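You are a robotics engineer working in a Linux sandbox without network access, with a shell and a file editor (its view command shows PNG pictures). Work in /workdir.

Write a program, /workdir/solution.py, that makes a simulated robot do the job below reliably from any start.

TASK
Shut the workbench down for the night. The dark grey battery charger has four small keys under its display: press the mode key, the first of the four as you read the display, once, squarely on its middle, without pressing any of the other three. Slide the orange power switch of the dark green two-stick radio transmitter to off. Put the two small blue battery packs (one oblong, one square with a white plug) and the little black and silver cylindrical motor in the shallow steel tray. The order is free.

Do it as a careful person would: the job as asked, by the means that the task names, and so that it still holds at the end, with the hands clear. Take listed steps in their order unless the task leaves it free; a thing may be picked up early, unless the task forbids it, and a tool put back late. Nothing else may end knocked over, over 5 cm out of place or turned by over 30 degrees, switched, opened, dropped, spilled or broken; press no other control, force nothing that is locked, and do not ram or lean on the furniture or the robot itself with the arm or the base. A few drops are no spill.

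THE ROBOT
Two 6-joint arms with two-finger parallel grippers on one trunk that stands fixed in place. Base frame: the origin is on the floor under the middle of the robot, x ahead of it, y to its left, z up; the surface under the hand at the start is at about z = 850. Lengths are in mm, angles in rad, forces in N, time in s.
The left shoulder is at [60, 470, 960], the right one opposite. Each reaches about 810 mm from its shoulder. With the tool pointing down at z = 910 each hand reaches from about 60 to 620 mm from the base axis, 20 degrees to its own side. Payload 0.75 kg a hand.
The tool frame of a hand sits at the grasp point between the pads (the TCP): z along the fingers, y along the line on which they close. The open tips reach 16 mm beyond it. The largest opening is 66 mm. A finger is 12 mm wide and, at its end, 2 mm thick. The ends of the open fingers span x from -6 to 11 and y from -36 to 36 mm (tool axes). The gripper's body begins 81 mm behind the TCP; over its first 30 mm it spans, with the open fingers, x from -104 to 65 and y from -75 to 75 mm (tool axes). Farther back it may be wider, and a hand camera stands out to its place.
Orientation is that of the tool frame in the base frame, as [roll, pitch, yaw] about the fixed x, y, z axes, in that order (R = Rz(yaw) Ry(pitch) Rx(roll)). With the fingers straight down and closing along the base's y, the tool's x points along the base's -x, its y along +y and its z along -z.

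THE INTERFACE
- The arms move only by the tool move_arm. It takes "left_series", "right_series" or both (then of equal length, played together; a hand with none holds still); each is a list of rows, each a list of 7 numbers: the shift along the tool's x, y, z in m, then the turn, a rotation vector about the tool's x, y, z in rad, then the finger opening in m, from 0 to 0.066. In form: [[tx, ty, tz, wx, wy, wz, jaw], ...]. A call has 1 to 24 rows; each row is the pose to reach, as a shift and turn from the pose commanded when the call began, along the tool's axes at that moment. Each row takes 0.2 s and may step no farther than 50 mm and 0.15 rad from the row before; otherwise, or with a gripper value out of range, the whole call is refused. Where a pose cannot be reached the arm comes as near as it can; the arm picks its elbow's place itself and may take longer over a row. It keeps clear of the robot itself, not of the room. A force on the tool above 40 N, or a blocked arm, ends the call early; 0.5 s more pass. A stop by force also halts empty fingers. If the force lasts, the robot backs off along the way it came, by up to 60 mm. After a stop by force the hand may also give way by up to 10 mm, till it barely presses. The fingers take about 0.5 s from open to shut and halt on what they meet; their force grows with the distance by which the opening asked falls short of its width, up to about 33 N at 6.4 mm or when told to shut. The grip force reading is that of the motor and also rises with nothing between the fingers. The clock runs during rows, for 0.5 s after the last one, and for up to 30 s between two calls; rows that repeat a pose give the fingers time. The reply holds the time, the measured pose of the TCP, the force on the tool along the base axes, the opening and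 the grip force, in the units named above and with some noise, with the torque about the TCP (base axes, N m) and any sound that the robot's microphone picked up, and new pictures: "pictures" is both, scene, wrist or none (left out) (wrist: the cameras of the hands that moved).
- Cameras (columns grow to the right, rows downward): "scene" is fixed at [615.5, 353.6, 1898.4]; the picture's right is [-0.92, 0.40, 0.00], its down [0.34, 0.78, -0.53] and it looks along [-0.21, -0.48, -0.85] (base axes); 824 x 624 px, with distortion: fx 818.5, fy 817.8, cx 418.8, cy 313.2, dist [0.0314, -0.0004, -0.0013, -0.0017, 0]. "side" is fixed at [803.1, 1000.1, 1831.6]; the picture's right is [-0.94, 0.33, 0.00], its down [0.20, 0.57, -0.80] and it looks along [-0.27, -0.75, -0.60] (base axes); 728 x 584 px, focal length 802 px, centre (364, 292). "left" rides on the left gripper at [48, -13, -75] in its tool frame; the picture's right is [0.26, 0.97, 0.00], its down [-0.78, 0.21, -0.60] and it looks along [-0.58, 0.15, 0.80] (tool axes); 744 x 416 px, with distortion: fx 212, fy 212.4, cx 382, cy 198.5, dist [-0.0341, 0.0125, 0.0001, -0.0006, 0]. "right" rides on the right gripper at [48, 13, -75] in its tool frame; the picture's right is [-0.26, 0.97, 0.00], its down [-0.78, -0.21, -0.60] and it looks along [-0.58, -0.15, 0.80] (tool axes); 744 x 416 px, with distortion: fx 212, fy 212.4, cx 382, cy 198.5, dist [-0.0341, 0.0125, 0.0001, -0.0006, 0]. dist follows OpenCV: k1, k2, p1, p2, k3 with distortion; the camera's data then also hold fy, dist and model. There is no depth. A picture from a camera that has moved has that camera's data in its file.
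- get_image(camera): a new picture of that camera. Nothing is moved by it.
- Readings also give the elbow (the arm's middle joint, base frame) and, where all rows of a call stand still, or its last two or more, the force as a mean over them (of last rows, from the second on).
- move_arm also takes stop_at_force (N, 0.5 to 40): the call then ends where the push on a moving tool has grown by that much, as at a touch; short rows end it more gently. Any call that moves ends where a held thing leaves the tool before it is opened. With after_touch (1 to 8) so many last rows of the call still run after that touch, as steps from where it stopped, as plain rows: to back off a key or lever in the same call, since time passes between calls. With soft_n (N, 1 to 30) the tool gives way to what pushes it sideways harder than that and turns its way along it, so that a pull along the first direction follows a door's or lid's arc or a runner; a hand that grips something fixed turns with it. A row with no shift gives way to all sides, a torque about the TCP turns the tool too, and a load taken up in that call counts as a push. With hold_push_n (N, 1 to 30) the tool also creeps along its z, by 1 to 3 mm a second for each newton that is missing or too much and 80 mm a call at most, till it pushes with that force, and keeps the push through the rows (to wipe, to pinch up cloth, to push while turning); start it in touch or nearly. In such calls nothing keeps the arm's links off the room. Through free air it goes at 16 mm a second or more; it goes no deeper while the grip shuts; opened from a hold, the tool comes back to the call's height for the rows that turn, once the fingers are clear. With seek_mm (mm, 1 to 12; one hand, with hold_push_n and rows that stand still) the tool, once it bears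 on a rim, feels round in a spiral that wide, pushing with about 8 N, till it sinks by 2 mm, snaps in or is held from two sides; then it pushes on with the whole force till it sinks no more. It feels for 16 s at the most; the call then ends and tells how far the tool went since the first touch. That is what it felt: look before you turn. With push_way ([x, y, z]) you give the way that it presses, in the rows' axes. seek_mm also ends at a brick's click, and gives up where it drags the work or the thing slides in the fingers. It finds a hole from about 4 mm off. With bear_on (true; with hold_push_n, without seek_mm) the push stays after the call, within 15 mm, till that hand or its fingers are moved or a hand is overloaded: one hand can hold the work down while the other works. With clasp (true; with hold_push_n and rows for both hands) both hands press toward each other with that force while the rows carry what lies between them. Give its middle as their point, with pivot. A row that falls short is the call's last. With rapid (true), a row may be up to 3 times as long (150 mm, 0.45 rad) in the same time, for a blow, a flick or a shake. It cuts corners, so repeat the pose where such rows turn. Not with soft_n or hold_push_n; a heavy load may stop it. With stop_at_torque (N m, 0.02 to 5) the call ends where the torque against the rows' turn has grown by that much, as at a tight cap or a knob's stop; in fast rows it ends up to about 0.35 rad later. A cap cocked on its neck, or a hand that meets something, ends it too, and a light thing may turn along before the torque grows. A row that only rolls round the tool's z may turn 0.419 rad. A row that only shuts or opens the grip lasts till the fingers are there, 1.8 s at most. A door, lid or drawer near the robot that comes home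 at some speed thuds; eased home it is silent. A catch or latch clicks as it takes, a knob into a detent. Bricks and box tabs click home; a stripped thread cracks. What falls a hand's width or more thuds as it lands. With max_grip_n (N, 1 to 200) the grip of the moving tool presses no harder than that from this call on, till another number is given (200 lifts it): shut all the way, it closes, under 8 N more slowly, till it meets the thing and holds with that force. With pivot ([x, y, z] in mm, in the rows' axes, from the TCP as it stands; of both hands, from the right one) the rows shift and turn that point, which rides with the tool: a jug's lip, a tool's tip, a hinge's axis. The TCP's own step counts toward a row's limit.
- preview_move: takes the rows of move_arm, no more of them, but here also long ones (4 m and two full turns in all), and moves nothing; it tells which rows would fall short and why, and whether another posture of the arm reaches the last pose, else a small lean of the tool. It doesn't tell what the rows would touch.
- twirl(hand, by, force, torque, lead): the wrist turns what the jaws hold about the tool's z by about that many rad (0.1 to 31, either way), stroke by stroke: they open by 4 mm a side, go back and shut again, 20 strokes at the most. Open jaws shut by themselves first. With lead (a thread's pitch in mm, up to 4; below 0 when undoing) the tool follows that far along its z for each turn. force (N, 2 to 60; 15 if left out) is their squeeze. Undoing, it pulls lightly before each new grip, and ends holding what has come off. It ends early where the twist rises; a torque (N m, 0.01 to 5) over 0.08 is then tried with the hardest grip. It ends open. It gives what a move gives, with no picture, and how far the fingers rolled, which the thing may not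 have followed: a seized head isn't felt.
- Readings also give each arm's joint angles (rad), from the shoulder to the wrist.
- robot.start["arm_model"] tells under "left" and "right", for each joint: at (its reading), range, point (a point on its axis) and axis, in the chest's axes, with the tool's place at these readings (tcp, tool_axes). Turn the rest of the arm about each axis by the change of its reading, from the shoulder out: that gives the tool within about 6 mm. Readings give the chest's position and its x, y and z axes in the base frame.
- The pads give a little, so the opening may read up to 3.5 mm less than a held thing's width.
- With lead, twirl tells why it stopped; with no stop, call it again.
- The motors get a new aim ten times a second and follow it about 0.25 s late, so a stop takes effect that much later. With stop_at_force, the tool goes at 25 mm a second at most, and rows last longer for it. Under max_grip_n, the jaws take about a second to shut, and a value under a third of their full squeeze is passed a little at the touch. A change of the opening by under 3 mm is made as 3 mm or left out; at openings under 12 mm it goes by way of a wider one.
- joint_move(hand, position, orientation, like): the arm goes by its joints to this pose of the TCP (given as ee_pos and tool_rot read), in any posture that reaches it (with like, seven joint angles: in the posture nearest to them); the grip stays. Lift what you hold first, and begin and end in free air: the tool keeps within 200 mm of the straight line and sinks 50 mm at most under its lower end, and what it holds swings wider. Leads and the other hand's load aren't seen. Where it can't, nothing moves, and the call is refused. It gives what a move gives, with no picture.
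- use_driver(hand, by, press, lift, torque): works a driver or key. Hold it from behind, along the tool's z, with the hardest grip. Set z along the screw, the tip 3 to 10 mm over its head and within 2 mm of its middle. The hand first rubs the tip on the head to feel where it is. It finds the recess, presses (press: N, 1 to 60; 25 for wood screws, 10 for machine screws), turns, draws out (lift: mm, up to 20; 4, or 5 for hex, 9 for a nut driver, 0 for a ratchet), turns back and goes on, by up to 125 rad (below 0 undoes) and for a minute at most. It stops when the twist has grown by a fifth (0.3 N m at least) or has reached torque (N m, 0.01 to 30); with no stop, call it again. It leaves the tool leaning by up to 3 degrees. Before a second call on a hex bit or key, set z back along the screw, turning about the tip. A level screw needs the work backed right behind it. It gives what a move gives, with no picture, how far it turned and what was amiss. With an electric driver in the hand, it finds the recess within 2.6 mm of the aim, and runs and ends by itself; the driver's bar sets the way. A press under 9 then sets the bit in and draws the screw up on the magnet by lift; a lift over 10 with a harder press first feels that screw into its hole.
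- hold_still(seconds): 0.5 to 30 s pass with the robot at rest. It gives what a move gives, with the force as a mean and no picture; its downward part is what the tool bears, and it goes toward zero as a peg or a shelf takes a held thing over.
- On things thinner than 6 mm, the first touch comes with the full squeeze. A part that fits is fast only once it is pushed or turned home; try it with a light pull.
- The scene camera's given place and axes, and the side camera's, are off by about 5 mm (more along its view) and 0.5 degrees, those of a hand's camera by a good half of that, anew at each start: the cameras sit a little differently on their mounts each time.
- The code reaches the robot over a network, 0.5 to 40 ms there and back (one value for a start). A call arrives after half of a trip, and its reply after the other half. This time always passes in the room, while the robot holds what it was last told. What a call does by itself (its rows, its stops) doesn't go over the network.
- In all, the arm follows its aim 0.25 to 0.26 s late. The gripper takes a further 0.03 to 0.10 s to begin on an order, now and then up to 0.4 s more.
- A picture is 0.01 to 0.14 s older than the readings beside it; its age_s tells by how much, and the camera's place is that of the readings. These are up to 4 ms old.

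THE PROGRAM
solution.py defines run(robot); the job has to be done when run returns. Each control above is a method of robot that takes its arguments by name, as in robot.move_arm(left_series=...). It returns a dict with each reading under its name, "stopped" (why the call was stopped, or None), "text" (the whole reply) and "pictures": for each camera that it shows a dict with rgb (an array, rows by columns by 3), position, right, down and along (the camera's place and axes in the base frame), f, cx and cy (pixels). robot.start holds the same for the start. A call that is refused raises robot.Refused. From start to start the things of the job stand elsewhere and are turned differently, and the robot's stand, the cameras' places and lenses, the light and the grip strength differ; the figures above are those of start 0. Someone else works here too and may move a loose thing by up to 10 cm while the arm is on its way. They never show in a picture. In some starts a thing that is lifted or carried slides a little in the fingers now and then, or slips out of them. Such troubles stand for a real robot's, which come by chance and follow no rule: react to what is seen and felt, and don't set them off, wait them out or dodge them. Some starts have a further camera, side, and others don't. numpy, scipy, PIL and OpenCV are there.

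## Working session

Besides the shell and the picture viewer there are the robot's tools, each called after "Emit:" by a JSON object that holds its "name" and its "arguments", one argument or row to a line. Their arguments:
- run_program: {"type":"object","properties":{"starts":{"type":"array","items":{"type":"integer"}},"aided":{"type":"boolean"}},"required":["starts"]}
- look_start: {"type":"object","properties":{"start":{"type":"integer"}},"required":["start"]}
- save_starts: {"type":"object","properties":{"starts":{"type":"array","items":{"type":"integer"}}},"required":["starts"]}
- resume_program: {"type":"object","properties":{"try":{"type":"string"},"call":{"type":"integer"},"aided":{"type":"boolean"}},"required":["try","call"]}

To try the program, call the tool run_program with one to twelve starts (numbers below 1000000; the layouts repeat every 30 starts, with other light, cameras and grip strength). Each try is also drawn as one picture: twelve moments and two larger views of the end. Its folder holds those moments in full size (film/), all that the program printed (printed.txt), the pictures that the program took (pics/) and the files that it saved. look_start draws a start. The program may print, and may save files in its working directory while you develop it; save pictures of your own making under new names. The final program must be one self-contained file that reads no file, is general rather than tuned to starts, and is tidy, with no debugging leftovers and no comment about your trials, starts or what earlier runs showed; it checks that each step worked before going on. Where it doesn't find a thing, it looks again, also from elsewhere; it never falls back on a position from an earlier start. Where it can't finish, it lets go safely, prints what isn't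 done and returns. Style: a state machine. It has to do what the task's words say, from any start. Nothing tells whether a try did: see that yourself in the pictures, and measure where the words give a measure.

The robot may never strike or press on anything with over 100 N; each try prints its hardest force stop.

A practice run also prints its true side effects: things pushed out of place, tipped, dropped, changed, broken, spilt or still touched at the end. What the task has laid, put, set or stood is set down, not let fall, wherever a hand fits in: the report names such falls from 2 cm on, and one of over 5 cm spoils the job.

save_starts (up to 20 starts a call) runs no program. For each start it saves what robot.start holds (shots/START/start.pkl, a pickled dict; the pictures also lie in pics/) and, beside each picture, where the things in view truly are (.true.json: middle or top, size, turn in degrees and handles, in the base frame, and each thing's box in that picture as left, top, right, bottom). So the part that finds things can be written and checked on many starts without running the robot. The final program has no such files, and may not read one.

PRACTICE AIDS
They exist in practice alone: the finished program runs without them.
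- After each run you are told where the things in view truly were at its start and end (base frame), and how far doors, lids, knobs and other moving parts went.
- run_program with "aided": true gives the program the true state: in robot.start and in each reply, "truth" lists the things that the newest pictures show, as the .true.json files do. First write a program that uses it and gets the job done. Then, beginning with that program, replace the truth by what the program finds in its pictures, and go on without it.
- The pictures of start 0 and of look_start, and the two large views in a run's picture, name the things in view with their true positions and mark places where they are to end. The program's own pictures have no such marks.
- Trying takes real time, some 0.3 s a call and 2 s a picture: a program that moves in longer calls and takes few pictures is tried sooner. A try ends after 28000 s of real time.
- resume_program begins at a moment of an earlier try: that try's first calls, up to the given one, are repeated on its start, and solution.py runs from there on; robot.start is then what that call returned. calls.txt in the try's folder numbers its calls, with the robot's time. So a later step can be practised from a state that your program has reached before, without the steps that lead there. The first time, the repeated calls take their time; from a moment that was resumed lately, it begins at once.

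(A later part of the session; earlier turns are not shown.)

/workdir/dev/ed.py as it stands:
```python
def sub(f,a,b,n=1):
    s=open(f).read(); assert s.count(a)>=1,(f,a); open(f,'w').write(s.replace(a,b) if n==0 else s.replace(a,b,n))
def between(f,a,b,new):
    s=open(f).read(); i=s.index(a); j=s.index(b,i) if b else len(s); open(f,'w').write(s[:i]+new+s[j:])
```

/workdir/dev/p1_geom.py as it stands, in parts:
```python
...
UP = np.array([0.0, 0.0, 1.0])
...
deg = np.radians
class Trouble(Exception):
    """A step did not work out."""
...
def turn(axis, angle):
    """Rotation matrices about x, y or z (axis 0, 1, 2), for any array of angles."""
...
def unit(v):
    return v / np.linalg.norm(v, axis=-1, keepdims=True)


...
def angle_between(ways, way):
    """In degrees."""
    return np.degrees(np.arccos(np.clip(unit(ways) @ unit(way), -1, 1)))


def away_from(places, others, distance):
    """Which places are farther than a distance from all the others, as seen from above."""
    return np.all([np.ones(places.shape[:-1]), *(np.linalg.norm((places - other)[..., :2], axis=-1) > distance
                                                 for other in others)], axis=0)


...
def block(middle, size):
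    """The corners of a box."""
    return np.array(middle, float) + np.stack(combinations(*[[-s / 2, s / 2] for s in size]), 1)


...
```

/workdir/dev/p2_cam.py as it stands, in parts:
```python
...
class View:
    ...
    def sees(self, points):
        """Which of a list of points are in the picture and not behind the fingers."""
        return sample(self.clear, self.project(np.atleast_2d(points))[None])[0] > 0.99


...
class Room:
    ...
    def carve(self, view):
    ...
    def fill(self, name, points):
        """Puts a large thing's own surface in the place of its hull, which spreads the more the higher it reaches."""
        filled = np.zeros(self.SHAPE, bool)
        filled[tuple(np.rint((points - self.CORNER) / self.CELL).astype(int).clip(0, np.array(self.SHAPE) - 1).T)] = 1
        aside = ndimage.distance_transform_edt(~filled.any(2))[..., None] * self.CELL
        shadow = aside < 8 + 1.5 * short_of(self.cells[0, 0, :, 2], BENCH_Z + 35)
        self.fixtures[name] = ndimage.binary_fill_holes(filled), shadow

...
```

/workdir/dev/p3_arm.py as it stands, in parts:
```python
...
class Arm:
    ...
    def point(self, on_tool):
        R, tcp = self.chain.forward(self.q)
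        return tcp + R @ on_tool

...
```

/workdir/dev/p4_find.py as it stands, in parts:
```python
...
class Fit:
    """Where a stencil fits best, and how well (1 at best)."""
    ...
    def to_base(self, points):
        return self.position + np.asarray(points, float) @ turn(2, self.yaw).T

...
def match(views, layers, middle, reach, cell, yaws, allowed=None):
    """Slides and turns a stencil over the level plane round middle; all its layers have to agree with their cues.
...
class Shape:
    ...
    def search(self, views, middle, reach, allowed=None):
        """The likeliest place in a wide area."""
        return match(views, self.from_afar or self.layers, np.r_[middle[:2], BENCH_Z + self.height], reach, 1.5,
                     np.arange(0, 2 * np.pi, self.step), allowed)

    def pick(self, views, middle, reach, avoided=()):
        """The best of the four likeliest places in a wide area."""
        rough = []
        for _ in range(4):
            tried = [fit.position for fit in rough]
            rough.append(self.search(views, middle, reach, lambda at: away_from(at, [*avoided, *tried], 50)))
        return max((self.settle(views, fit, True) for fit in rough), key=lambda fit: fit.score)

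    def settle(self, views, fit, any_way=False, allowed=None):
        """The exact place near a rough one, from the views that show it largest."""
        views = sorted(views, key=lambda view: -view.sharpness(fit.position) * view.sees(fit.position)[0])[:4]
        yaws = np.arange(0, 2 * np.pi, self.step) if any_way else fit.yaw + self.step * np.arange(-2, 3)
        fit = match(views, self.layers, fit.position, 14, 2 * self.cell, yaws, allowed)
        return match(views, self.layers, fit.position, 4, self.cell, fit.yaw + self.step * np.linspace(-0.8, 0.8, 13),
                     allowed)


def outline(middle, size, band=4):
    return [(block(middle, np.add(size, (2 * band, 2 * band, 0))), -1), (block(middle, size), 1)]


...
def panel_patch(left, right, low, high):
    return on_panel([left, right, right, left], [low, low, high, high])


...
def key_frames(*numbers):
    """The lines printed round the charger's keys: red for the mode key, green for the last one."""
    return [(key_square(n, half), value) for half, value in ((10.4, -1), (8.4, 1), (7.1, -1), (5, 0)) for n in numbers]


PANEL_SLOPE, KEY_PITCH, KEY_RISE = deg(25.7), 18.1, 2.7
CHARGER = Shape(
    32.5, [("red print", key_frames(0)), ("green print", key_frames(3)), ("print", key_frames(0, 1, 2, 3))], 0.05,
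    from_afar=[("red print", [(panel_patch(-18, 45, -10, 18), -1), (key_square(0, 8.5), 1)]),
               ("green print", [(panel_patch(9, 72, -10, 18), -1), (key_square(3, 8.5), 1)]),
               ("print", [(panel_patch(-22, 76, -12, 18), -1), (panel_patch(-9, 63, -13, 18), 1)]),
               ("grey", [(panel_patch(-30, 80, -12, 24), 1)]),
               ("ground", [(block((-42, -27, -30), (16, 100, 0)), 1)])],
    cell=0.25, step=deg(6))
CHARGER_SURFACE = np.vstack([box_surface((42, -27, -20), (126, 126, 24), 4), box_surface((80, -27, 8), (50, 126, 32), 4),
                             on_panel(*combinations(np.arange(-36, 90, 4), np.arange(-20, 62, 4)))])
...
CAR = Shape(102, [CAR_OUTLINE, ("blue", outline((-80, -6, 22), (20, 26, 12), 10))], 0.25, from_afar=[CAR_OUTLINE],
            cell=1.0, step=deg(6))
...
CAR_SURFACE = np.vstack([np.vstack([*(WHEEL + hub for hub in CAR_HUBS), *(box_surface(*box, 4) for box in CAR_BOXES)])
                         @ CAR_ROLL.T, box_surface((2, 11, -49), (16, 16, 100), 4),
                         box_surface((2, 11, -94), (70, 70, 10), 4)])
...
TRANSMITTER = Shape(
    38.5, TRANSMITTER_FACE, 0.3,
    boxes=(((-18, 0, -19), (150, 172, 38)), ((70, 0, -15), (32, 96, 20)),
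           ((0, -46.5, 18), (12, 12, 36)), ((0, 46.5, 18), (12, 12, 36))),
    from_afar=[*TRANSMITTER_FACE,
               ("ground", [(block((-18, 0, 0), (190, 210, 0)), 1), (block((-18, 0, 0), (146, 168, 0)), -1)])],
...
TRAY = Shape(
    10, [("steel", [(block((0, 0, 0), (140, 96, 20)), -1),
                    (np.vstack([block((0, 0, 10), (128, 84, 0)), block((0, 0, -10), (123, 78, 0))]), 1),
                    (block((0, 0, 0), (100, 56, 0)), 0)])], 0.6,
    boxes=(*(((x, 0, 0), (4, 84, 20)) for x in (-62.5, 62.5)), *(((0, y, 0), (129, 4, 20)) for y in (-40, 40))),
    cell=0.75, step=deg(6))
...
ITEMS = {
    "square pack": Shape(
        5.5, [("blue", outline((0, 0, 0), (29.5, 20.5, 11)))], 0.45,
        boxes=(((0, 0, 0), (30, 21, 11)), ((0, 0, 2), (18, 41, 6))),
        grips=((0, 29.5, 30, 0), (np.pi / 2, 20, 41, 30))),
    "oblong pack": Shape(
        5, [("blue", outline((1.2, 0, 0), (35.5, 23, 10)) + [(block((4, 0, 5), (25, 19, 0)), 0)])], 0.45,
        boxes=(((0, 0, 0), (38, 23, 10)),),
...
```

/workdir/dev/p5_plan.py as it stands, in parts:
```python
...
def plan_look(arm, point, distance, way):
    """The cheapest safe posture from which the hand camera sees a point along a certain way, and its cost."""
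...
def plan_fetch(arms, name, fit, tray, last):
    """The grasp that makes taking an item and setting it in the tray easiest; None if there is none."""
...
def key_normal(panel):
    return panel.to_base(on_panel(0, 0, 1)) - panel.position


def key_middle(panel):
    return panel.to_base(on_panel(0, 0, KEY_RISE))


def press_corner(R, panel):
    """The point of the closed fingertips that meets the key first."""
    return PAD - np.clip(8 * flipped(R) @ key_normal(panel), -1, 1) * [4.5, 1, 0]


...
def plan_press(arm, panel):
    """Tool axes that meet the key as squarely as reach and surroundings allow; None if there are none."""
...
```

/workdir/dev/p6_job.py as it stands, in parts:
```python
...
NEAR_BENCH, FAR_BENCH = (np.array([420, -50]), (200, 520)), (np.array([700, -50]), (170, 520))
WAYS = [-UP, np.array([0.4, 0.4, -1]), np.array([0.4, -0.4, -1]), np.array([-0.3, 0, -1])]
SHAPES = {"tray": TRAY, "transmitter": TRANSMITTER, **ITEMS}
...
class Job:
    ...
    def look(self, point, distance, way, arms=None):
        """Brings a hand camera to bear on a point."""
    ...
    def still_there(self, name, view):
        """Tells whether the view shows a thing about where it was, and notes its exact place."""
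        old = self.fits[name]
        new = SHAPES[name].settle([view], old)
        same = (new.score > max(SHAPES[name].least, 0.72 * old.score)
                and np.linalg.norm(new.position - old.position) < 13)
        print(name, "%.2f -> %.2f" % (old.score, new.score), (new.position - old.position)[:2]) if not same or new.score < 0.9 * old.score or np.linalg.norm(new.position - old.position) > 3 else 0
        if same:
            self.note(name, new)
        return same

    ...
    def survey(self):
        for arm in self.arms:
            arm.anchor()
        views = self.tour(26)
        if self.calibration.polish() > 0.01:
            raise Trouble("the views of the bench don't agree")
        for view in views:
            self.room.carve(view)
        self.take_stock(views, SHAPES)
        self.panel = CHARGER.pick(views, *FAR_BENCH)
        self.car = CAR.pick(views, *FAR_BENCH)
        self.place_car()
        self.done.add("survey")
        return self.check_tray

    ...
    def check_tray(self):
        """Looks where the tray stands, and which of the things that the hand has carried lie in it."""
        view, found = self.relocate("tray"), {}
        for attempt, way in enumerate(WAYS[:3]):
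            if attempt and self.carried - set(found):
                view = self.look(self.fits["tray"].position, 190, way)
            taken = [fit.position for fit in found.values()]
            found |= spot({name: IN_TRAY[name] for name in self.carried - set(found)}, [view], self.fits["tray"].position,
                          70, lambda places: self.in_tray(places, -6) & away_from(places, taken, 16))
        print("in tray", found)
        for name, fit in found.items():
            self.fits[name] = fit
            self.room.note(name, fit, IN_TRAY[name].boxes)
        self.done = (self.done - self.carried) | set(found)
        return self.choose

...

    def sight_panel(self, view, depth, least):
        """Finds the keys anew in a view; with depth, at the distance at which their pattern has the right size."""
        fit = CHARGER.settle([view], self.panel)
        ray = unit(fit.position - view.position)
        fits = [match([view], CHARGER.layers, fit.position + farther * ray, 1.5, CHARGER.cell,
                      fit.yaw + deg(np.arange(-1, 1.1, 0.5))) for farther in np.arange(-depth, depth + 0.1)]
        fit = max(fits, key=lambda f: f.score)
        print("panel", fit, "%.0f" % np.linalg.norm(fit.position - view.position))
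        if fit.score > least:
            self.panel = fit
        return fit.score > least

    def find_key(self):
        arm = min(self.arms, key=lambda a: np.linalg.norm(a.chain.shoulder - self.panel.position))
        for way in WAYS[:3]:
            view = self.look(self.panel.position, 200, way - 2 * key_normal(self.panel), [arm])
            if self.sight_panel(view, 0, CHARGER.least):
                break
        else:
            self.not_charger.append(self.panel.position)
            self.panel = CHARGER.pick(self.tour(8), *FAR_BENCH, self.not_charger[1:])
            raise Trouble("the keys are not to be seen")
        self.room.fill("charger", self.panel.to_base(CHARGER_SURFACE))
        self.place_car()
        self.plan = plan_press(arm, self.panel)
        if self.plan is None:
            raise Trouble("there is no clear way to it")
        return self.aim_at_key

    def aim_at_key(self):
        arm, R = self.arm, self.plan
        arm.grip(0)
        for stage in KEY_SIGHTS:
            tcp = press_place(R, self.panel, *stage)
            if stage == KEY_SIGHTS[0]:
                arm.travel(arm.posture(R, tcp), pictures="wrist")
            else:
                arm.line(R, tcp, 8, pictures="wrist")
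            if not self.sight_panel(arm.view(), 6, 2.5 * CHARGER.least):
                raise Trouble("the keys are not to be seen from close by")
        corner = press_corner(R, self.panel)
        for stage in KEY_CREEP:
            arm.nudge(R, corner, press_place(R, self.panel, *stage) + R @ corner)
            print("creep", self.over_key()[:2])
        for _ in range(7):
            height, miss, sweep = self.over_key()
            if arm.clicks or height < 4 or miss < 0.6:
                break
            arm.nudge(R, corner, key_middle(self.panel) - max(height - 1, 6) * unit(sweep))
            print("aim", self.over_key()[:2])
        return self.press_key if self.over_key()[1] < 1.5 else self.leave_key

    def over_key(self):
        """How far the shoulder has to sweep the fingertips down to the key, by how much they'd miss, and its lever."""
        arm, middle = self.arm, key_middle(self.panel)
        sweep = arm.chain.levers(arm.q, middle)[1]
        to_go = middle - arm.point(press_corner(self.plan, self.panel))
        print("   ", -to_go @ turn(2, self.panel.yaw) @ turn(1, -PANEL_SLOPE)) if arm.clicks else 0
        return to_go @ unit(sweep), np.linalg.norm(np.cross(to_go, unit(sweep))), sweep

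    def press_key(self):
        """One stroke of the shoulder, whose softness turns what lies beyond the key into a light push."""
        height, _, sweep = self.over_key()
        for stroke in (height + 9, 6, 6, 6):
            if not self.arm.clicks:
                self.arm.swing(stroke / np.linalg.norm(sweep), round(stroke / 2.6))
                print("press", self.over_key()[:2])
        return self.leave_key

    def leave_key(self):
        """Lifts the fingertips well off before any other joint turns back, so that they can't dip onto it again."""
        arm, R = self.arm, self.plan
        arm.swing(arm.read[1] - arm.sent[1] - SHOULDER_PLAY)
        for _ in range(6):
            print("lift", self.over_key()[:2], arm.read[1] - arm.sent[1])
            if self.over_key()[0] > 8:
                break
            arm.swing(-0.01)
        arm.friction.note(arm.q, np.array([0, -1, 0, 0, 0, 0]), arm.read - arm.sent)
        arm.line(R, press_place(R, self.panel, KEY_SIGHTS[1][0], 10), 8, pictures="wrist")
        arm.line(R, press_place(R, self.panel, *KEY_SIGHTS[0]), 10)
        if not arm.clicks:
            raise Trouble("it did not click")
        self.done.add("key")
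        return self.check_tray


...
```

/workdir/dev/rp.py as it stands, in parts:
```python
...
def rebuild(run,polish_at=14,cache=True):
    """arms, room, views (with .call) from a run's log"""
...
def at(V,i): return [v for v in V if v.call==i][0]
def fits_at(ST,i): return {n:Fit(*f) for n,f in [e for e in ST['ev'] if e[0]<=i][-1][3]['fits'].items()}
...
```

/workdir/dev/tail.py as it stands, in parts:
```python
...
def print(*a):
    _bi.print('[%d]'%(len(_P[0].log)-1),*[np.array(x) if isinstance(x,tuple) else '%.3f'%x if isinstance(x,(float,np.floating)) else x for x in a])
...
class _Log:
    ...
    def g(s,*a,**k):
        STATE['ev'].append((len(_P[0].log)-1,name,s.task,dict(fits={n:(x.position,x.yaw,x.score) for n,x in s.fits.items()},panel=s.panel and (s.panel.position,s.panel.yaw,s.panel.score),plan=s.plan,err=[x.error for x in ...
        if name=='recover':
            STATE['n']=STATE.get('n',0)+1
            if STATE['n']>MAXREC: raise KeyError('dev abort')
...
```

View /workdir/dev/out/z.png

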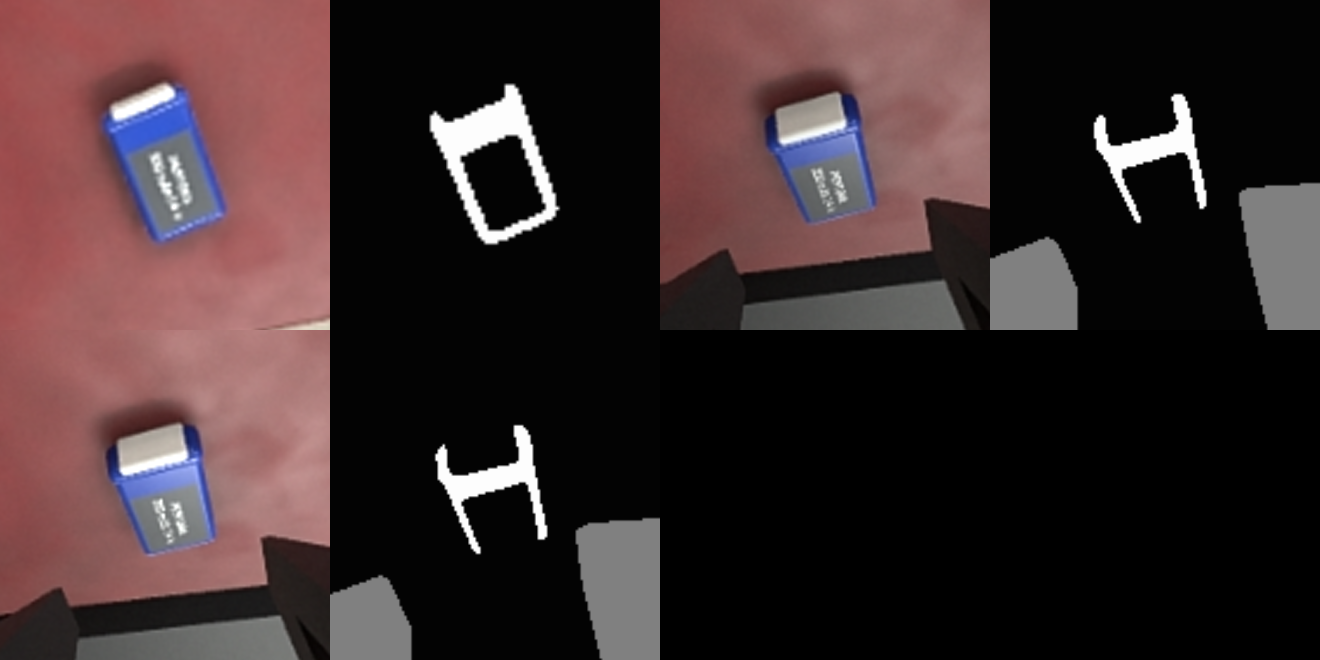

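```bash
cd /workdir/dev; python - <<'E'
from ed import *
f='p6_job.py'
sub('p4_find.py','''outline((1.2, 0, 0), (35.5, 23, 10)) + [(block((4, 0, 5), (25, 19, 0)), 0)])], 0.45,''','''[*outline((1.2, 0, 0), (35.5, 23, 10)), (block((4, 0, 5), (25, 19, 0)), 0),
                      (block((-17.5, 0, 0), (3, 18, 8)), 0)])], 0.45,''')
sub('p4_find.py','''               ("grey", [(panel_patch(-30, 80, -12, 24), 1)]),
               ("ground", [(block((-42, -27, -30), (16, 100, 0)), 1)])],''','''               ("print", [(panel_patch(-22, 76, 22, 46), -1), (panel_patch(-6, 61, 29, 42), 1)]),
               ("grey", [(panel_patch(-30, 80, -12, 24), 1)]),
               ("ground", [(block((-42, -27, -30), (16, 100, 0)), 1), (block((42, -27, 0), (112, 116, 0)), -1)])],''')
sub('p4_find.py','key_frames(0, 1, 2, 3))], 0.05,','key_frames(0, 1, 2, 3))], 0.065,')
between('p4_find.py','    def pick(self','    def settle(self','''    def pick(self, views, middle, reach):
        """The best of the four likeliest places in a wide area."""
        rough = []
        for _ in range(4):
            rough.append(self.search(views, middle, reach, lambda at: away_from(at, [f.position for f in rough], 50)))
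        return max((self.settle(views, fit, True) for fit in rough), key=lambda fit: fit.score)

''')
sub(f,'''        self.panel = CHARGER.pick(views, *FAR_BENCH)
''','')
between(f,'    def find_key(self):','        self.room.fill("charger"','''    def find_key(self):
        others = [*(fit.position for fit in (self.car, *self.fits.values())), *self.not_charger[-2:]]
        self.panel = CHARGER.search(self.calibration.views, *FAR_BENCH, lambda places: away_from(places, others, 95))
        print("charger", self.panel)
        arm = min(self.arms, key=lambda a: np.linalg.norm(a.chain.shoulder - self.panel.position))
        for way in WAYS[:3]:
            view = self.look(self.panel.position, 200, way - 2 * key_normal(self.panel), [arm])
            if self.sight_panel(view, CHARGER.search([view], self.panel.position, 30), 0, CHARGER.least):
                break
        else:
            self.not_charger.append(self.panel.position)
            raise Trouble("the keys are not to be seen")
''')
sub(f,'''    def sight_panel(self, view, depth, least):''','''    def sight_panel(self, view, rough, depth, least):''')
sub(f,'fit = CHARGER.settle([view], self.panel)','fit = CHARGER.settle([view], rough)')
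sub(f,'self.sight_panel(arm.view(), 6, 2.5 * CHARGER.least)','self.sight_panel(arm.view(), self.panel, 6, 2 * CHARGER.least)')
between(f,'        same = (new.score','        print(name,','''        moved = np.linalg.norm(new.position - old.position)
        same = moved < 13 and new.score > (max(shape.least, 0.72 * old.score) if moved > 4 else 0.7 * shape.least)
''')
sub(f,'''        old = self.fits[name]
        new = SHAPES[name].settle([view], old)''','''        old, shape = self.fits[name], SHAPES[name]
        new = shape.settle([view], old)''')
E
cat > q7.py <<'E'
from rp import *
FAR=(np.array([700, -50]), (170, 520))
for run in sys.argv[1:]:
    arms,room,V,TT,log,ST=rebuild(run); K=np.array(TT['charger mode key']['centre'])
    i=[e[0] for e in ST['ev'] if e[1]=='find_key'][0]; F=fits_at(ST,i); S=[v for v in V if v.call<=i]; S=S[:14]+S[14::2]
    car=CAR.pick(V[:14],*FAR); others=[f.position for f in (car,*F.values())]; t=time.time(); out=[]
    for _ in range(2):
        f=CHARGER.search(S,*FAR,lambda at:away_from(at,others,95)); others.append(f.position); out.append(Fit(f.position-K,f.yaw,f.score))
    print(run,len(S),*out,'%.0fs'%(time.time()-t),end=' | ')
    for v in V:
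        if v.call>i and 180<np.linalg.norm(v.position-K)<340 and v.sees(K+0.)[0] and angle_between(K-v.position,v.axes[:,2])<25:
            r=CHARGER.search([v],K+[12,-10,0],30); g=CHARGER.settle([v],r); print(v.call,'%.0f %.2f'%(np.degrees(r.yaw),r.score),Fit(g.position-K,g.yaw,g.score),end=' '); break
    print()
arms,room,V,TT,log,ST=rebuild('017_start1'); f=fits_at(ST,35)['oblong pack']
print([ITEMS['oblong pack'].settle([at(V,i)],f) for i in (34,35,38)])
E
python q7.py 017_start1 017_start5 017_start6 017_start7 015_start21 015_start18 015_start2 009_start19 008_start0
```

```text
017_start1 27 [-5.5 -5.  -0.5] 6 0.13 [  48.5 -104.    -0.5] 0 0.08 12s | 72 6 0.24 [ 6.8 -3.5 -0.5] 7 0.25 
017_start5 27 [ 3.5  1.  -0.5] 18 0.13 [  -2.5 -216.5   -0.5] 60 0.07 12s | 
017_start6 31 [-3.5 -0.5 -0.5] 6 0.14 [  35.5 -210.5   -0.5] 36 0.08 14s | 111 6 0.29 [ 4.   1.  -0.5] 10 0.11 
017_start7 29 [ 8.5  3.5 -0.5] 6 0.12 [ 22.  122.   -0.5] 6 0.07 13s | 85 6 0.26 [-1.2  1.  -0.5] 12 0.08 
015_start21 15 [11.5 -9.  -0.5] 6 0.14 [  22.  -109.5   -0.5] 48 0.07 5s | 22 12 0.27 [ 2.5 -8.2 -0.5] 10 0.08 
015_start18 15 [12.5  8.5 -0.5] 6 0.16 [  18.5 -215.    -0.5] 54 0.11 5s | 21 12 0.24 [ 4.2  8.8 -0.5] 8 0.07 
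015_start2 15 [18.5  0.5 -0.5] 6 0.14 [  35.  -179.5   -0.5] 30 0.08 5s | 21 6 0.32 [ 7.   2.8 -0.5] 10 0.11 
009_start19 29 [-5.   1.5 -0.5] 6 0.19 [ 46.  -94.5  -0.5] 342 0.10 13s | 87 12 0.36 [ 4.2  0.5 -0.5] 10 0.09 Traceback (most recent call last):
  File "/workdir/dev/q7.py", line 5, in <module>
    i=[e[0] for e in ST['ev'] if e[1]=='find_key'][0]; F=fits_at(ST,i); S=[v for v in V if v.call<=i]; S=S[:14]+S[14::2]
      ~~~~~~~~~~~~~~~~~~~~~~~~~~~~~~~~~~~~~~~~~~~~^^^
IndexError: list index out of range
```

```bash
cd /workdir/dev; cat > q8.py <<'E'
from rp import *
for run,cs in (('017_start5',[(76,(644,-447)),(77,(630,-435)),(121,(544,84)),(141,(805,-529)),(142,(805,-529)),(163,(780,-182)),(164,(780,-182))]),('017_start7',[(85,(778,-128)),(106,(656,-386)),(128,(778,-133)),(130,(778,-133))])):
    arms,room,V,TT,log,ST=rebuild(run)
    for i,p in cs:
        v=at(V,i); r=CHARGER.search([v],np.array(p),30); print(i,'%.2f %.3f'%(r.score,CHARGER.settle([v],r).score),end=' | ')
E
python q8.py
```

```text
76 0.09 0.043 | 77 0.07 0.026 | 121 0.10 0.036 | 141 0.04 0.041 | 142 0.04 0.027 | 163 0.00 0.024 | 164 0.00 0.022 | 85 0.00 0.030 | 106 0.06 0.021 | 128 0.04 0.022 | 130 0.04 0.037 | 
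```

```bash
cd /workdir/dev; python - <<'E'
from ed import *
f='p6_job.py'
sub('p4_find.py','key_frames(0, 1, 2, 3))], 0.065,','key_frames(0, 1, 2, 3))], 0.14,')
between(f,'    def sight_panel(self','    def find_key(self):','''    def sight_panel(self, view):
        """Finds the keys anew in a close view, at the distance at which their pattern has the right size."""
        fit = CHARGER.settle([view], self.panel)
        ray = unit(fit.position - view.position)
        self.panel = max((match([view], CHARGER.layers, fit.position + farther * ray, 1.5, CHARGER.cell,
                                fit.yaw + deg(np.arange(-1, 1.1, 0.5))) for farther in range(-6, 7)),
                         key=lambda f: f.score)
        print("panel", self.panel, "%.0f" % np.linalg.norm(fit.position - view.position))
        if self.panel.score < CHARGER.least:
            raise Trouble("the keys are not to be seen from close by")

''')
sub(f,'''            if self.sight_panel(view, CHARGER.search([view], self.panel.position, 30), 0, CHARGER.least):
                break
''','''            if (rough := CHARGER.search([view], self.panel.position, 30)).score > CHARGER.least:
                break
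''')
sub(f,'''        self.room.fill("charger"''','''        self.panel = CHARGER.settle([view], rough)
        print("panel", rough, self.panel)
        self.room.fill("charger"''')
sub(f,'''            if not self.sight_panel(arm.view(), self.panel, 6, 2 * CHARGER.least):
                raise Trouble("the keys are not to be seen from close by")
''','''            self.sight_panel(arm.view())
''')
# quieter debugging
sub(f,'''        print("   ", -to_go @ turn(2, self.panel.yaw) @ turn(1, -PANEL_SLOPE)) if arm.clicks else 0
''','')
sub(f,'''                print("press", self.over_key()[:2])
''','''                print("press", self.over_key()[:2], (self.arm.point(press_corner(self.plan, self.panel)) - key_middle(self.panel)) @ turn(2, self.panel.yaw) @ turn(1, -PANEL_SLOPE))
''')
sub(f,'''            print("lift", self.over_key()[:2], arm.read[1] - arm.sent[1])
''','')
sub(f,'''            print("creep", self.over_key()[:2])
''','')
sub(f,'''            print("aim", self.over_key()[:2])
''','''        print("aim", self.over_key()[:2])
''')
sub(f,'print("in tray", found)','print("in tray", *("%s %.2f" % (n[:3], f.score) for n, f in found.items()))')
E
./mk
```

```text
(no output)
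```

Emit:
{"name": "run_program", "arguments": {
  "starts": [1,5,7,10,11],
  "aided": true
}}

```text
start 1: the program ran to its end; ended at 310 s after 95 calls; force stops 0; side effects: none; picture: runs/018_start1/film.png
truly, at the start (base frame, mm): charger mode key middle [758.0, -312.0, 883.0], slid to -0.0 (shut 0.0, open 1.0); radio power switch middle [459.0, 130.0, 892.0], slid to 10.0 (shut 0.0, open 10.0); flat battery pack middle [398.0, -284.0, 856.0], turned -27.0 degrees; steel parts tray top [473.0, -100.0, 852.0], turned -90.0 degrees; small battery pack middle [291.0, -55.0, 855.0], turned -169.0 degrees; brushless motor middle [437.0, -210.0, 858.0], turned -122.0 degrees; charger minus key middle [761.0, -330.0, 883.0], slid to -0.0 (shut 0.0, open 1.0); throttle stick middle [487.0, 176.0, 913.0], turned to -0.0 degrees (shut 0.0, open 25.0)
truly, at the end (base frame, mm): charger mode key middle [758.0, -312.0, 883.0], slid to -0.0 (shut 0.0, open 1.0); radio power switch middle [445.0, 130.0, 892.0], slid to -0.0 (shut 0.0, open 10.0); flat battery pack middle [483.0, -127.0, 858.0], turned -43.0 degrees; steel parts tray top [473.0, -100.0, 852.0], turned -90.0 degrees; small battery pack middle [472.0, -66.0, 857.0], turned 12.0 degrees; brushless motor middle [455.0, -98.0, 860.0], turned -93.0 degrees; charger minus key middle [761.0, -330.0, 883.0], slid to -0.0 (shut 0.0, open 1.0); charger plus key middle [764.0, -348.0, 883.0], slid to -0.0 (shut 0.0, open 1.0); front left wheel middle [581.0, -482.0, 938.0], turned to -0.0 degrees (shut 0.0, open 360.0); front right wheel middle [581.0, -380.0, 966.0], turned to -0.0 degrees (shut 0.0, open 360.0); charge lead socket middle [594.0, -584.0, 857.0], turned 49.0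 degrees; motor lead middle [592.0, -537.0, 856.0], turned -90.0 degrees
truly, parts that move: charger mode key slides from 0 (shut) to 1 (open) mm: -0 at the start, -0 to 1.2 on the way, -0 at the end; radio power switch slides from 0 (shut) to 10 (open) mm: 10 at the start, -0 to 10 on the way, -0 at the end; charger minus key slides from 0 (shut) to 1 (open) mm: -0 at the start, -0 to -0 on the way, -0 at the end; throttle stick turns from 0 (shut) to 25 (open) degrees: -0 at the start, -0.1 to -0 on the way, -0 at the end; front left wheel turns from 0 (shut) to 360 (open) degrees: -0 at the start, -0 to -0 on the way, -0 at the end; front right wheel turns from 0 (shut) to 360 (open) degrees: -0 at the start, -0 to -0 on the way, -0 at the end; steering stick turns from 0 (shut) to 25 (open) degrees: 0 at the start, 0 to 0 on the way, 0 at the end; charger plus key slides from 0 (shut) to 1 (open) mm: -0 at the start, -0 to -0 on the way, -0 at the end
[19] car [ 657.  -435.5  952. ] -0 0.38
[20] in tray
[27] tray 0.94 -> 0.84 [2.2 0. ]
[33] in tray squ 0.84
[35] oblong pack 0.88 -> 0.72 [-1.  -0.5]
[42] tray 0.91 -> 0.86 [5.2 0.8]
[48] in tray obl 0.87 squ 0.81
[61] in tray obl 0.86 squ 0.81 mot 0.68
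[62] knob [-28.    0.1   3.5] 0.862
[73] slide [-2.2  1.5 -2.8]
[76] knob [-37.7  -0.1   3.5] 0.885
[76] charger [ 761.5 -317.   882.5] 0 0.12
[79] panel [ 764.5 -317.   882.5] 6 0.33 [ 764.8 -317.2  882.5] 9 0.18
[79] car [ 658.  -434.5  952. ] -0 0.38
[81] panel [ 764.6 -317.9  881.7] 7 0.28 156
[82] panel [ 763.6 -317.4  883.4] 8 0.29 132
[86] aim [7.8 0.3]
[87] heard: click
[87] press [-0.7  1.2] [ 0.7 -0.2 -1.3]
[93] in tray obl 0.89 squ 0.82 mot 0.68
[95] The workbench is shut down.
[95] cpu 93

start 5: the program did not end by itself; ended at 285 s after 79 calls; force stops 0; side effects: none; picture: runs/018_start5/film.png
truly, at the start (base frame, mm): charger mode key middle [758.0, -312.0, 883.0], slid to -0.0 (shut 0.0, open 1.0); radio power switch middle [500.0, 130.0, 892.0], slid to 10.0 (shut 0.0, open 10.0); flat battery pack middle [367.0, -134.0, 856.0], turned -29.0 degrees; steel parts tray top [514.0, -100.0, 852.0], turned -90.0 degrees; small battery pack middle [319.0, 63.0, 855.0], turned -155.0 degrees; brushless motor middle [414.0, -336.0, 858.0], turned -31.0 degrees; charger minus key middle [761.0, -330.0, 883.0], slid to -0.0 (shut 0.0, open 1.0); charger plus key middle [764.0, -348.0, 883.0], slid to -0.0 (shut 0.0, open 1.0); charger start key middle [766.0, -366.0, 883.0], slid to -0.0 (shut 0.0, open 1.0); steering stick middle [528.0, 84.0, 913.0], turned to 0.0 degrees (shut 0.0, open 25.0); throttle stick middle [528.0, 176.0, 913.0], turned to -0.0 degrees (shut 0.0, open 25.0); radio transmitter middle [528.0, 130.0, 869.0], turned -90.0 degrees; steel parts tray middle [514.0, -100.0, 860.0], turned -90.0 degrees; front right wheel middle [581.0, -380.0, 966.0], turned to -0.0 degrees (shut 0.0, open 360.0);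 right steering knuckle middle [581.0, -391.0, 963.0], turned to 0.0 degrees (shut 0.0, open 28.0); steering tie rod middle [566.0, -433.0, 957.0], turned to -0.0 degrees (shut 0.0, open 30.0)
truly, at the end (base frame, mm): charger mode key middle [758.0, -312.0, 883.0], slid to -0.0 (shut 0.0, open 1.0); radio power switch middle [486.0, 130.0, 892.0], slid to 0.2 (shut 0.0, open 10.0); flat battery pack middle [506.0, -127.0, 858.0], turned 47.0 degrees; steel parts tray top [514.0, -100.0, 852.0], turned -90.0 degrees; small battery pack middle [318.0, 63.0, 855.0], turned -156.0 degrees; brushless motor middle [514.0, -73.0, 860.0], turned 89.0 degrees; charger minus key middle [761.0, -330.0, 883.0], slid to -0.0 (shut 0.0, open 1.0); charger plus key middle [764.0, -348.0, 883.0], slid to -0.0 (shut 0.0, open 1.0); charger start key middle [766.0, -366.0, 883.0], slid to -0.0 (shut 0.0, open 1.0); cream pack balance plug middle [656.0, -376.0, 988.0], turned -35.0 degrees; front right wheel middle [581.0, -380.0, 966.0], turned to -0.0 degrees (shut 0.0, open 360.0); battery strap middle [675.0, -368.0, 1003.0], turned to 180.0 degrees (shut 0.0, open 180.0); cream pack plug middle [690.0, -358.0, 1009.0], turned 96.0 degrees; right steering knuckle middle [581.0, -391.0, 963.0], turned to 0.0 degrees (shut 0.0, open 28.0); balance wire middle [661.0, -390.0, 995.0]; balance wire middle [664.0, -392.0, 996.0]
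truly, parts that move: charger mode key slides from 0 (shut) to 1 (open) mm: -0 at the start, -0 to -0 on the way, -0 at the end; radio power switch slides from 0 (shut) to 10 (open) mm: 10 at the start, 0.2 to 10 on the way, 0.2 at the end; charger minus key slides from 0 (shut) to 1 (open) mm: -0 at the start, -0 to -0 on the way, -0 at the end; charger plus key slides from 0 (shut) to 1 (open) mm: -0 at the start, -0 to -0 on the way, -0 at the end; charger start key slides from 0 (shut) to 1 (open) mm: -0 at the start, -0 to -0 on the way, -0 at the end; steering stick turns from 0 (shut) to 25 (open) degrees: 0 at the start, 0 to 0 on the way, 0 at the end; throttle stick turns from 0 (shut) to 25 (open) degrees: -0 at the start, -0 to -0 on the way, 0 at the end; front right wheel turns from 0 (shut) to 360 (open) degrees: -0 at the start, -0 to -0 on the way, -0 at the end
[19] car [ 554.5 -499.   952. ] 78 0.20
[20] in tray
[33] in tray squ 0.77
[41] tray 0.91 -> 0.79 [  0.  -17.2]
[42] tray 0.83 -> 0.78 [ -0.8 -17.2]
[43] tray 0.82 -> 0.40 [ 0.  17.2]
[43] oblong pack: no way into the tray from here
[50] in tray squ 0.77 obl 0.49
[57] tray 0.91 -> 0.81 [0. 0.]
[62] in tray squ 0.76 mot 0.59 obl 0.50
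[65] knob [-28.2   0.    3.5] 0.878
[72] slide [-2.   2.1 -3.4]
[76] knob [-37.8   0.2   3.5] 0.869
[76] charger [ 763.  -311.   882.5] 18 0.13
[79] panel [ 757.  -312.5  882.5] 6 0.26 [ 756.5 -312.8  882.5] 10 0.10
[79] car [ 554.5 -499.   952. ] 78 0.20

start 7: the program did not end by itself; ended at 258 s after 77 calls; force stops 0; side effects: none; picture: runs/018_start7/film.png
truly, at the start (base frame, mm): charger mode key middle [759.0, -262.0, 883.0], slid to -0.0 (shut 0.0, open 1.0); radio power switch middle [406.0, 81.0, 892.0], slid to 10.0 (shut 0.0, open 10.0); flat battery pack middle [248.0, -234.0, 856.0], turned -110.0 degrees; steel parts tray top [420.0, -149.0, 852.0], turned -90.0 degrees; small battery pack middle [307.0, -65.0, 855.0], turned -99.0 degrees; brushless motor middle [415.0, -324.0, 858.0], turned 115.0 degrees; charger minus key middle [761.0, -280.0, 883.0], slid to -0.0 (shut 0.0, open 1.0); charger plus key middle [764.0, -298.0, 883.0], slid to -0.0 (shut 0.0, open 1.0); charger start key middle [766.0, -315.0, 883.0], slid to -0.0 (shut 0.0, open 1.0); steel parts tray middle [420.0, -149.0, 860.0], turned -90.0 degrees; steering stick middle [434.0, 35.0, 913.0], turned to 0.0 degrees (shut 0.0, open 25.0); front right wheel middle [581.0, -330.0, 966.0], turned to -0.0 degrees (shut 0.0, open 360.0); right steering knuckle middle [581.0, -340.0, 963.0], turned to 0.0 degrees (shut 0.0, open 28.0); steering tie rod middle [566.0, -382.0, 957.0], turned to -0.0 degrees (shut 0.0, open 30.0); pickup body shell middle [689.0, 405.0, 888.0], turned -90.0 degrees; radio transmitter middle [434.0, 81.0, 869.0], turned -90.0 degrees
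truly, at the end (base frame, mm): charger mode key middle [759.0, -262.0, 883.0], slid to -0.0 (shut 0.0, open 1.0); radio power switch middle [392.0, 81.0, 892.0], slid to -0.0 (shut 0.0, open 10.0); flat battery pack middle [418.0, -169.0, 858.0], turned -87.0 degrees; steel parts tray top [420.0, -149.0, 852.0], turned -90.0 degrees; small battery pack middle [422.0, -107.0, 857.0], turned -175.0 degrees; brushless motor middle [438.0, -138.0, 860.0], turned 99.0 degrees; charger minus key middle [761.0, -280.0, 883.0], slid to -0.0 (shut 0.0, open 1.0); charger plus key middle [764.0, -298.0, 883.0], slid to -0.0 (shut 0.0, open 1.0); charger start key middle [766.0, -315.0, 883.0], slid to -0.0 (shut 0.0, open 1.0); throttle stick middle [430.0, 127.0, 913.0], turned to 0.0 degrees (shut 0.0, open 25.0); steering stick middle [430.0, 35.0, 913.0], turned to 0.0 degrees (shut 0.0, open 25.0); radio transmitter middle [430.0, 81.0, 869.0], turned -90.0 degrees; cleaning brush middle [580.0, 151.0, 867.0], turned -10.0 degrees; steel parts tray middle [420.0, -149.0, 860.0], turned -90.0 degrees; sponge middle [710.0, 151.0, 866.0]; pickup body shell middle [689.0, 405.0, 888.0], turned -90.0 degrees
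truly, parts that move: charger mode key slides from 0 (shut) to 1 (open) mm: -0 at the start, -0 to -0 on the way, -0 at the end; radio power switch slides from 0 (shut) to 10 (open) mm: 10 at the start, -0 to 10 on the way, -0 at the end; charger minus key slides from 0 (shut) to 1 (open) mm: -0 at the start, -0 to -0 on the way, -0 at the end; charger plus key slides from 0 (shut) to 1 (open) mm: -0 at the start, -0 to -0 on the way, -0 at the end; charger start key slides from 0 (shut) to 1 (open) mm: -0 at the start, -0 to -0 on the way, -0 at the end; steering stick turns from 0 (shut) to 25 (open) degrees: 0 at the start, 0 to 0 on the way, 0 at the end; front right wheel turns from 0 (shut) to 360 (open) degrees: -0 at the start, -0 to -0 on the way, -0 at the end; right steering knuckle turns from 0 (shut) to 28 (open) degrees: 0 at the start, 0 to 0 on the way, 0 at the end
[19] car [ 659.5 -381.   952. ] -1 0.37
[20] in tray
[23] square pack 0.76 -> 0.00 [0. 0.]
[23] square pack: it is no longer where it was
[28] square pack 0.76 -> 0.66 [1. 1.]
[38] in tray squ 0.77
[50] in tray obl 0.85 squ 0.78
[62] in tray obl 0.86 squ 0.76 mot 0.61
[63] knob [-28.5   0.2   3.5] 0.815
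[74] slide [-2.   1.3 -3.1]
[77] knob [-38.    0.    3.5] 0.917

start 10: the program ran to its end; ended at 341 s after 106 calls; force stops 0; side effects: pack small blue tipped; picture: runs/018_start10/film.png
truly, at the start (base frame, mm): charger mode key middle [758.0, -262.0, 883.0], slid to -0.0 (shut 0.0, open 1.0); radio power switch middle [461.0, 180.0, 892.0], slid to 10.0 (shut 0.0, open 10.0); flat battery pack middle [381.0, -139.0, 856.0], turned 14.0 degrees; steel parts tray top [475.0, -50.0, 852.0], turned -90.0 degrees; small battery pack middle [331.0, 30.0, 855.0], turned 49.0 degrees; brushless motor middle [497.0, -156.0, 858.0], turned -54.0 degrees; charger minus key middle [761.0, -280.0, 883.0], slid to -0.0 (shut 0.0, open 1.0); charger plus key middle [764.0, -298.0, 883.0], slid to -0.0 (shut 0.0, open 1.0); charger start key middle [766.0, -316.0, 883.0], slid to -0.0 (shut 0.0, open 1.0); steering stick middle [489.0, 134.0, 913.0], turned to 0.0 degrees (shut 0.0, open 25.0); throttle stick middle [489.0, 226.0, 913.0], turned to -0.0 degrees (shut 0.0, open 25.0); radio transmitter middle [489.0, 180.0, 869.0], turned -90.0 degrees; steel parts tray middle [475.0, -50.0, 860.0], turned -90.0 degrees; front left wheel middle [581.0, -432.0, 938.0], turned to -0.0 degrees (shut 0.0, open 360.0); left steering knuckle middle [581.0, -422.0, 941.0], turned to 0.0 degrees (shut 0.0, open 28.0); charge lead socket middle [594.0, -534.0, 857.0], turned 49.0 degrees
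truly, at the end (base frame, mm): radio power switch middle [440.0, 181.0, 892.0], slid to -0.0 (shut 0.0, open 10.0); flat battery pack middle [465.0, -80.0, 858.0], turned 90.0 degrees; steel parts tray top [475.0, -50.0, 852.0], turned -90.0 degrees; small battery pack middle [472.0, -8.0, 863.0], turned 15.0 degrees; brushless motor middle [465.0, -47.0, 860.0], turned -9.0 degrees; charger minus key middle [761.0, -280.0, 883.0], slid to -0.0 (shut 0.0, open 1.0); front left wheel middle [581.0, -432.0, 938.0], turned to -0.0 degrees (shut 0.0, open 360.0); steering tie rod middle [566.0, -383.0, 957.0], turned to -0.0 degrees (shut 0.0, open 30.0); steering servo arm middle [573.0, -384.0, 962.0], turned to 0.0 degrees (shut 0.0, open 30.0); right steering knuckle middle [581.0, -341.0, 963.0], turned to 0.0 degrees (shut 0.0, open 28.0); front right wheel middle [581.0, -330.0, 966.0], turned to -0.0 degrees (shut 0.0, open 360.0)
truly, parts that move: charger mode key slides from 0 (shut) to 1 (open) mm: -0 at the start, -0 to 1.2 on the way, -0 at the end; radio power switch slides from 0 (shut) to 10 (open) mm: 10 at the start, -0 to 10 on the way, -0 at the end; charger minus key slides from 0 (shut) to 1 (open) mm: -0 at the start, -0 to -0 on the way, -0 at the end; charger plus key slides from 0 (shut) to 1 (open) mm: -0 at the start, -0 to -0 on the way, -0 at the end; charger start key slides from 0 (shut) to 1 (open) mm: -0 at the start, -0 to -0 on the way, -0 at the end; steering stick turns from 0 (shut) to 25 (open) degrees: 0 at the start, 0 to 0 on the way, 0 at the end; throttle stick turns from 0 (shut) to 25 (open) degrees: -0 at the start, -0 to -0 on the way, -0 at the end; front left wheel turns from 0 (shut) to 360 (open) degrees: -0 at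 the start, -0 to -0 on the way, -0 at the end
[19] car [ 655.  -385.5  952. ] -2 0.38
[20] in tray
[33] in tray squ 0.83
[41] tray 0.88 -> 0.84 [-0.8 11.2]
[47] in tray squ 0.82 obl 0.46
[60] in tray squ 0.82 mot 0.61 obl 0.48
[64] knob [-28.2  -0.2   3.5] 0.869
[72] slide [-1.9  2.  -2.4]
[75] knob [-35.   -0.3   3.5] 0.880
[82] slide [-3.2  0.6 -2.2]
[85] knob [-37.8   0.2   3.5] 0.891
[85] charger [ 763.  -266.   882.5] 6 0.14
[87] panel [ 755.5 -266.   882.5] 6 0.31 [ 754.2 -265.8  882.5] 8 0.09
[87] car [ 652.  -383.5  952. ] -0 0.37
[90] panel [ 755.9 -265.9  880.9] 8 0.23 160
[91] panel [ 758.1 -266.6  878.3] 7 0.22 141
[96] aim [5.2 0.3]
[97] heard: click
[97] press [-0.3  0.6] [ 0.1 -0.5 -0.4]
[104] in tray squ 0.82 mot 0.61 obl 0.47
[106] The workbench is shut down.
[106] cpu 98

start 11: the program ran to its end; ended at 357 s after 101 calls; force stops 0; side effects: none; picture: runs/018_start11/film.png
truly, at the start (base frame, mm): charger mode key middle [759.0, -262.0, 883.0], slid to -0.0 (shut 0.0, open 1.0); radio power switch middle [344.0, 180.0, 892.0], slid to 10.0 (shut 0.0, open 10.0); flat battery pack middle [314.0, -160.0, 856.0], turned -123.0 degrees; steel parts tray top [358.0, -50.0, 852.0], turned -90.0 degrees; small battery pack middle [265.0, 1.0, 855.0], turned 81.0 degrees; brushless motor middle [286.0, -270.0, 858.0], turned -30.0 degrees; charger minus key middle [761.0, -280.0, 883.0], slid to -0.0 (shut 0.0, open 1.0); steering stick middle [372.0, 134.0, 913.0], turned to 0.0 degrees (shut 0.0, open 25.0); throttle stick middle [372.0, 226.0, 913.0], turned to -0.0 degrees (shut 0.0, open 25.0); radio transmitter middle [372.0, 180.0, 869.0], turned -90.0 degrees; steel parts tray middle [358.0, -50.0, 860.0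], turned -90.0 degrees; cleaning brush middle [518.0, 250.0, 867.0], turned -10.0 degrees
truly, at the end (base frame, mm): charger mode key middle [759.0, -262.0, 883.0], slid to -0.0 (shut 0.0, open 1.0); radio power switch middle [331.0, 180.0, 892.0], slid to -0.0 (shut 0.0, open 10.0); flat battery pack middle [356.0, -15.0, 858.0], turned -107.0 degrees; steel parts tray top [358.0, -50.0, 852.0], turned -90.0 degrees; small battery pack middle [276.0, 1.0, 855.0], turned 91.0 degrees; brushless motor middle [364.0, -64.0, 860.0], turned -16.0 degrees; charger minus key middle [761.0, -280.0, 883.0], slid to -0.0 (shut 0.0, open 1.0); front left wheel middle [581.0, -432.0, 938.0], turned to -0.0 degrees (shut 0.0, open 360.0); charge lead socket middle [594.0, -534.0, 857.0], turned 49.0 degrees; motor lead middle [593.0, -487.0, 856.0], turned -90.0 degrees; throttle stick middle [369.0, 226.0, 913.0], turned to -0.0 degrees (shut 0.0, open 25.0); front right wheel middle [581.0, -330.0, 966.0], turned to -0.0 degrees (shut 0.0, open 360.0)
truly, parts that move: charger mode key slides from 0 (shut) to 1 (open) mm: -0 at the start, -0 to 1.2 on the way, -0 at the end; radio power switch slides from 0 (shut) to 10 (open) mm: 10 at the start, -0 to 10 on the way, -0 at the end; charger minus key slides from 0 (shut) to 1 (open) mm: -0 at the start, -0 to -0 on the way, -0 at the end; steering stick turns from 0 (shut) to 25 (open) degrees: 0 at the start, 0 to 0 on the way, 0 at the end; throttle stick turns from 0 (shut) to 25 (open) degrees: -0 at the start, -0 to -0 on the way, -0 at the end; front left wheel turns from 0 (shut) to 360 (open) degrees: -0 at the start, -0 to -0 on the way, -0 at the end; right steering knuckle turns from 0 (shut) to 28 (open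) degrees: 0 at the start, 0 to 0 on the way, 0 at the end; charger plus key slides from 0 (shut) to 1 (open) mm: -0 at the start, -0 to -0 on the way, -0 at the end
[19] car [ 657.5 -381.   952. ] 0 0.42
[20] in tray
[23] square pack 0.81 -> 0.67 [ 1. -1.]
[28] tray 0.85 -> 0.68 [-12.   -0.8]
[35] in tray squ 0.70
[46] STOP stopped in row 6 (left hand): the held thing left the tool; the commanded pose is now the measured one
[47] oblong pack: stopped in row 6 (left hand): the held thing left the tool; the commanded pose is now the measured one
[49] in tray squ 0.73 obl 0.45
[68] in tray squ 0.83 mot 0.50 obl 0.47
[69] knob [-28.5  -0.2   3.5] 0.856
[76] slide [-2.3  1.  -0.2]
[79] knob [-38.    0.2   3.5] 0.854
[79] charger [ 773.5 -264.5  882.5] 6 0.13
[82] panel [ 761.5 -260.   882.5] 6 0.32 [ 760.8 -261.2  882.5] 10 0.12
[82] car [ 656.5 -381.   952. ] 0 0.42
[84] panel [ 757.9 -259.7  885.7] 8 0.19 164
[85] panel [ 758.5 -260.8  884.9] 9 0.22 135
[89] aim [8.2 0.3]
[90] heard: click
[90] press [-2.8  0.4] [-1.2 -0.  -2.6]
[100] in tray squ 0.67 mot 0.58 obl 0.59
[101] The workbench is shut down.
[101] cpu 104
```

```bash
cd /workdir/dev; free -m; ls ../runs/018_start5; tail -3 ../runs/018_start5/printed.txt; cat > q9.py <<'E'
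from rp import *
import tracemalloc,resource
FAR=(np.array([700, -50]), (170, 520)); NEAR=(np.array([420, -50]), (200, 520))
def peak(n,f):
    tracemalloc.start(); t=time.time(); r=f(); c,p=tracemalloc.get_traced_memory(); tracemalloc.stop(); print(n,'%.0f MB kept %.0f, %.1fs rss %.0f'%(p/1e6,c/1e6,time.time()-t,resource.getrusage(0).ru_maxrss/1e3)); return r
arms,room,V,TT,log,ST=peak('load',lambda:rebuild('018_start1')); S=V[:14]; F=fits_at(ST,70)
peak('carve',lambda:[room.carve(v) for v in S]); 
peak('tray',lambda:TRAY.search(S,*NEAR)); peak('radio',lambda:TRANSMITTER.search(S,*NEAR))
car=peak('car',lambda:CAR.pick(S,*FAR)); room.fill('car',car.to_base(CAR_SURFACE))
p=peak('charger',lambda:CHARGER.search(V[:32],*FAR)); p=Fit(np.array([764.8,-317.2,882.5]),deg(8),1); room.fill('charger',p.to_base(CHARGER_SURFACE)); peak('update',room.update)
peak('press',lambda:plan_press(arms['right'],p)); peak('look',lambda:plan_look(arms['right'],F['tray'].position,200,-UP))
F=fits_at(ST,22); peak('fetch',lambda:plan_fetch(list(arms.values()),'square pack',F['square pack'],F['tray'],False))
E
python q9.py
```

```text
               total        used        free      shared  buff/cache   available
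Mem:            3987         336        3505          13         366        3651
Swap:              0           0           0
calls.txt
film
film.png
pics
printed.txt
solution.py
[76] charger [ 763.  -311.   882.5] 18 0.13
[79] panel [ 757.  -312.5  882.5] 6 0.26 [ 756.5 -312.8  882.5] 10 0.10
[79] car [ 554.5 -499.   952. ] 78 0.20
load 116 MB kept 107, 0.4s rss 234
carve 132 MB kept 0, 1.0s rss 364
tray 259 MB kept 104, 2.3s rss 491
radio 278 MB kept 13, 3.4s rss 696
car 289 MB kept 4, 11.8s rss 702
charger 698 MB kept 119, 5.5s rss 940
update 81 MB kept 6, 0.2s rss 940
press 557 MB kept 2, 2.2s rss 1136
look 63 MB kept 0, 0.1s rss 1136
fetch 42 MB kept 0, 2.5s rss 1136
```

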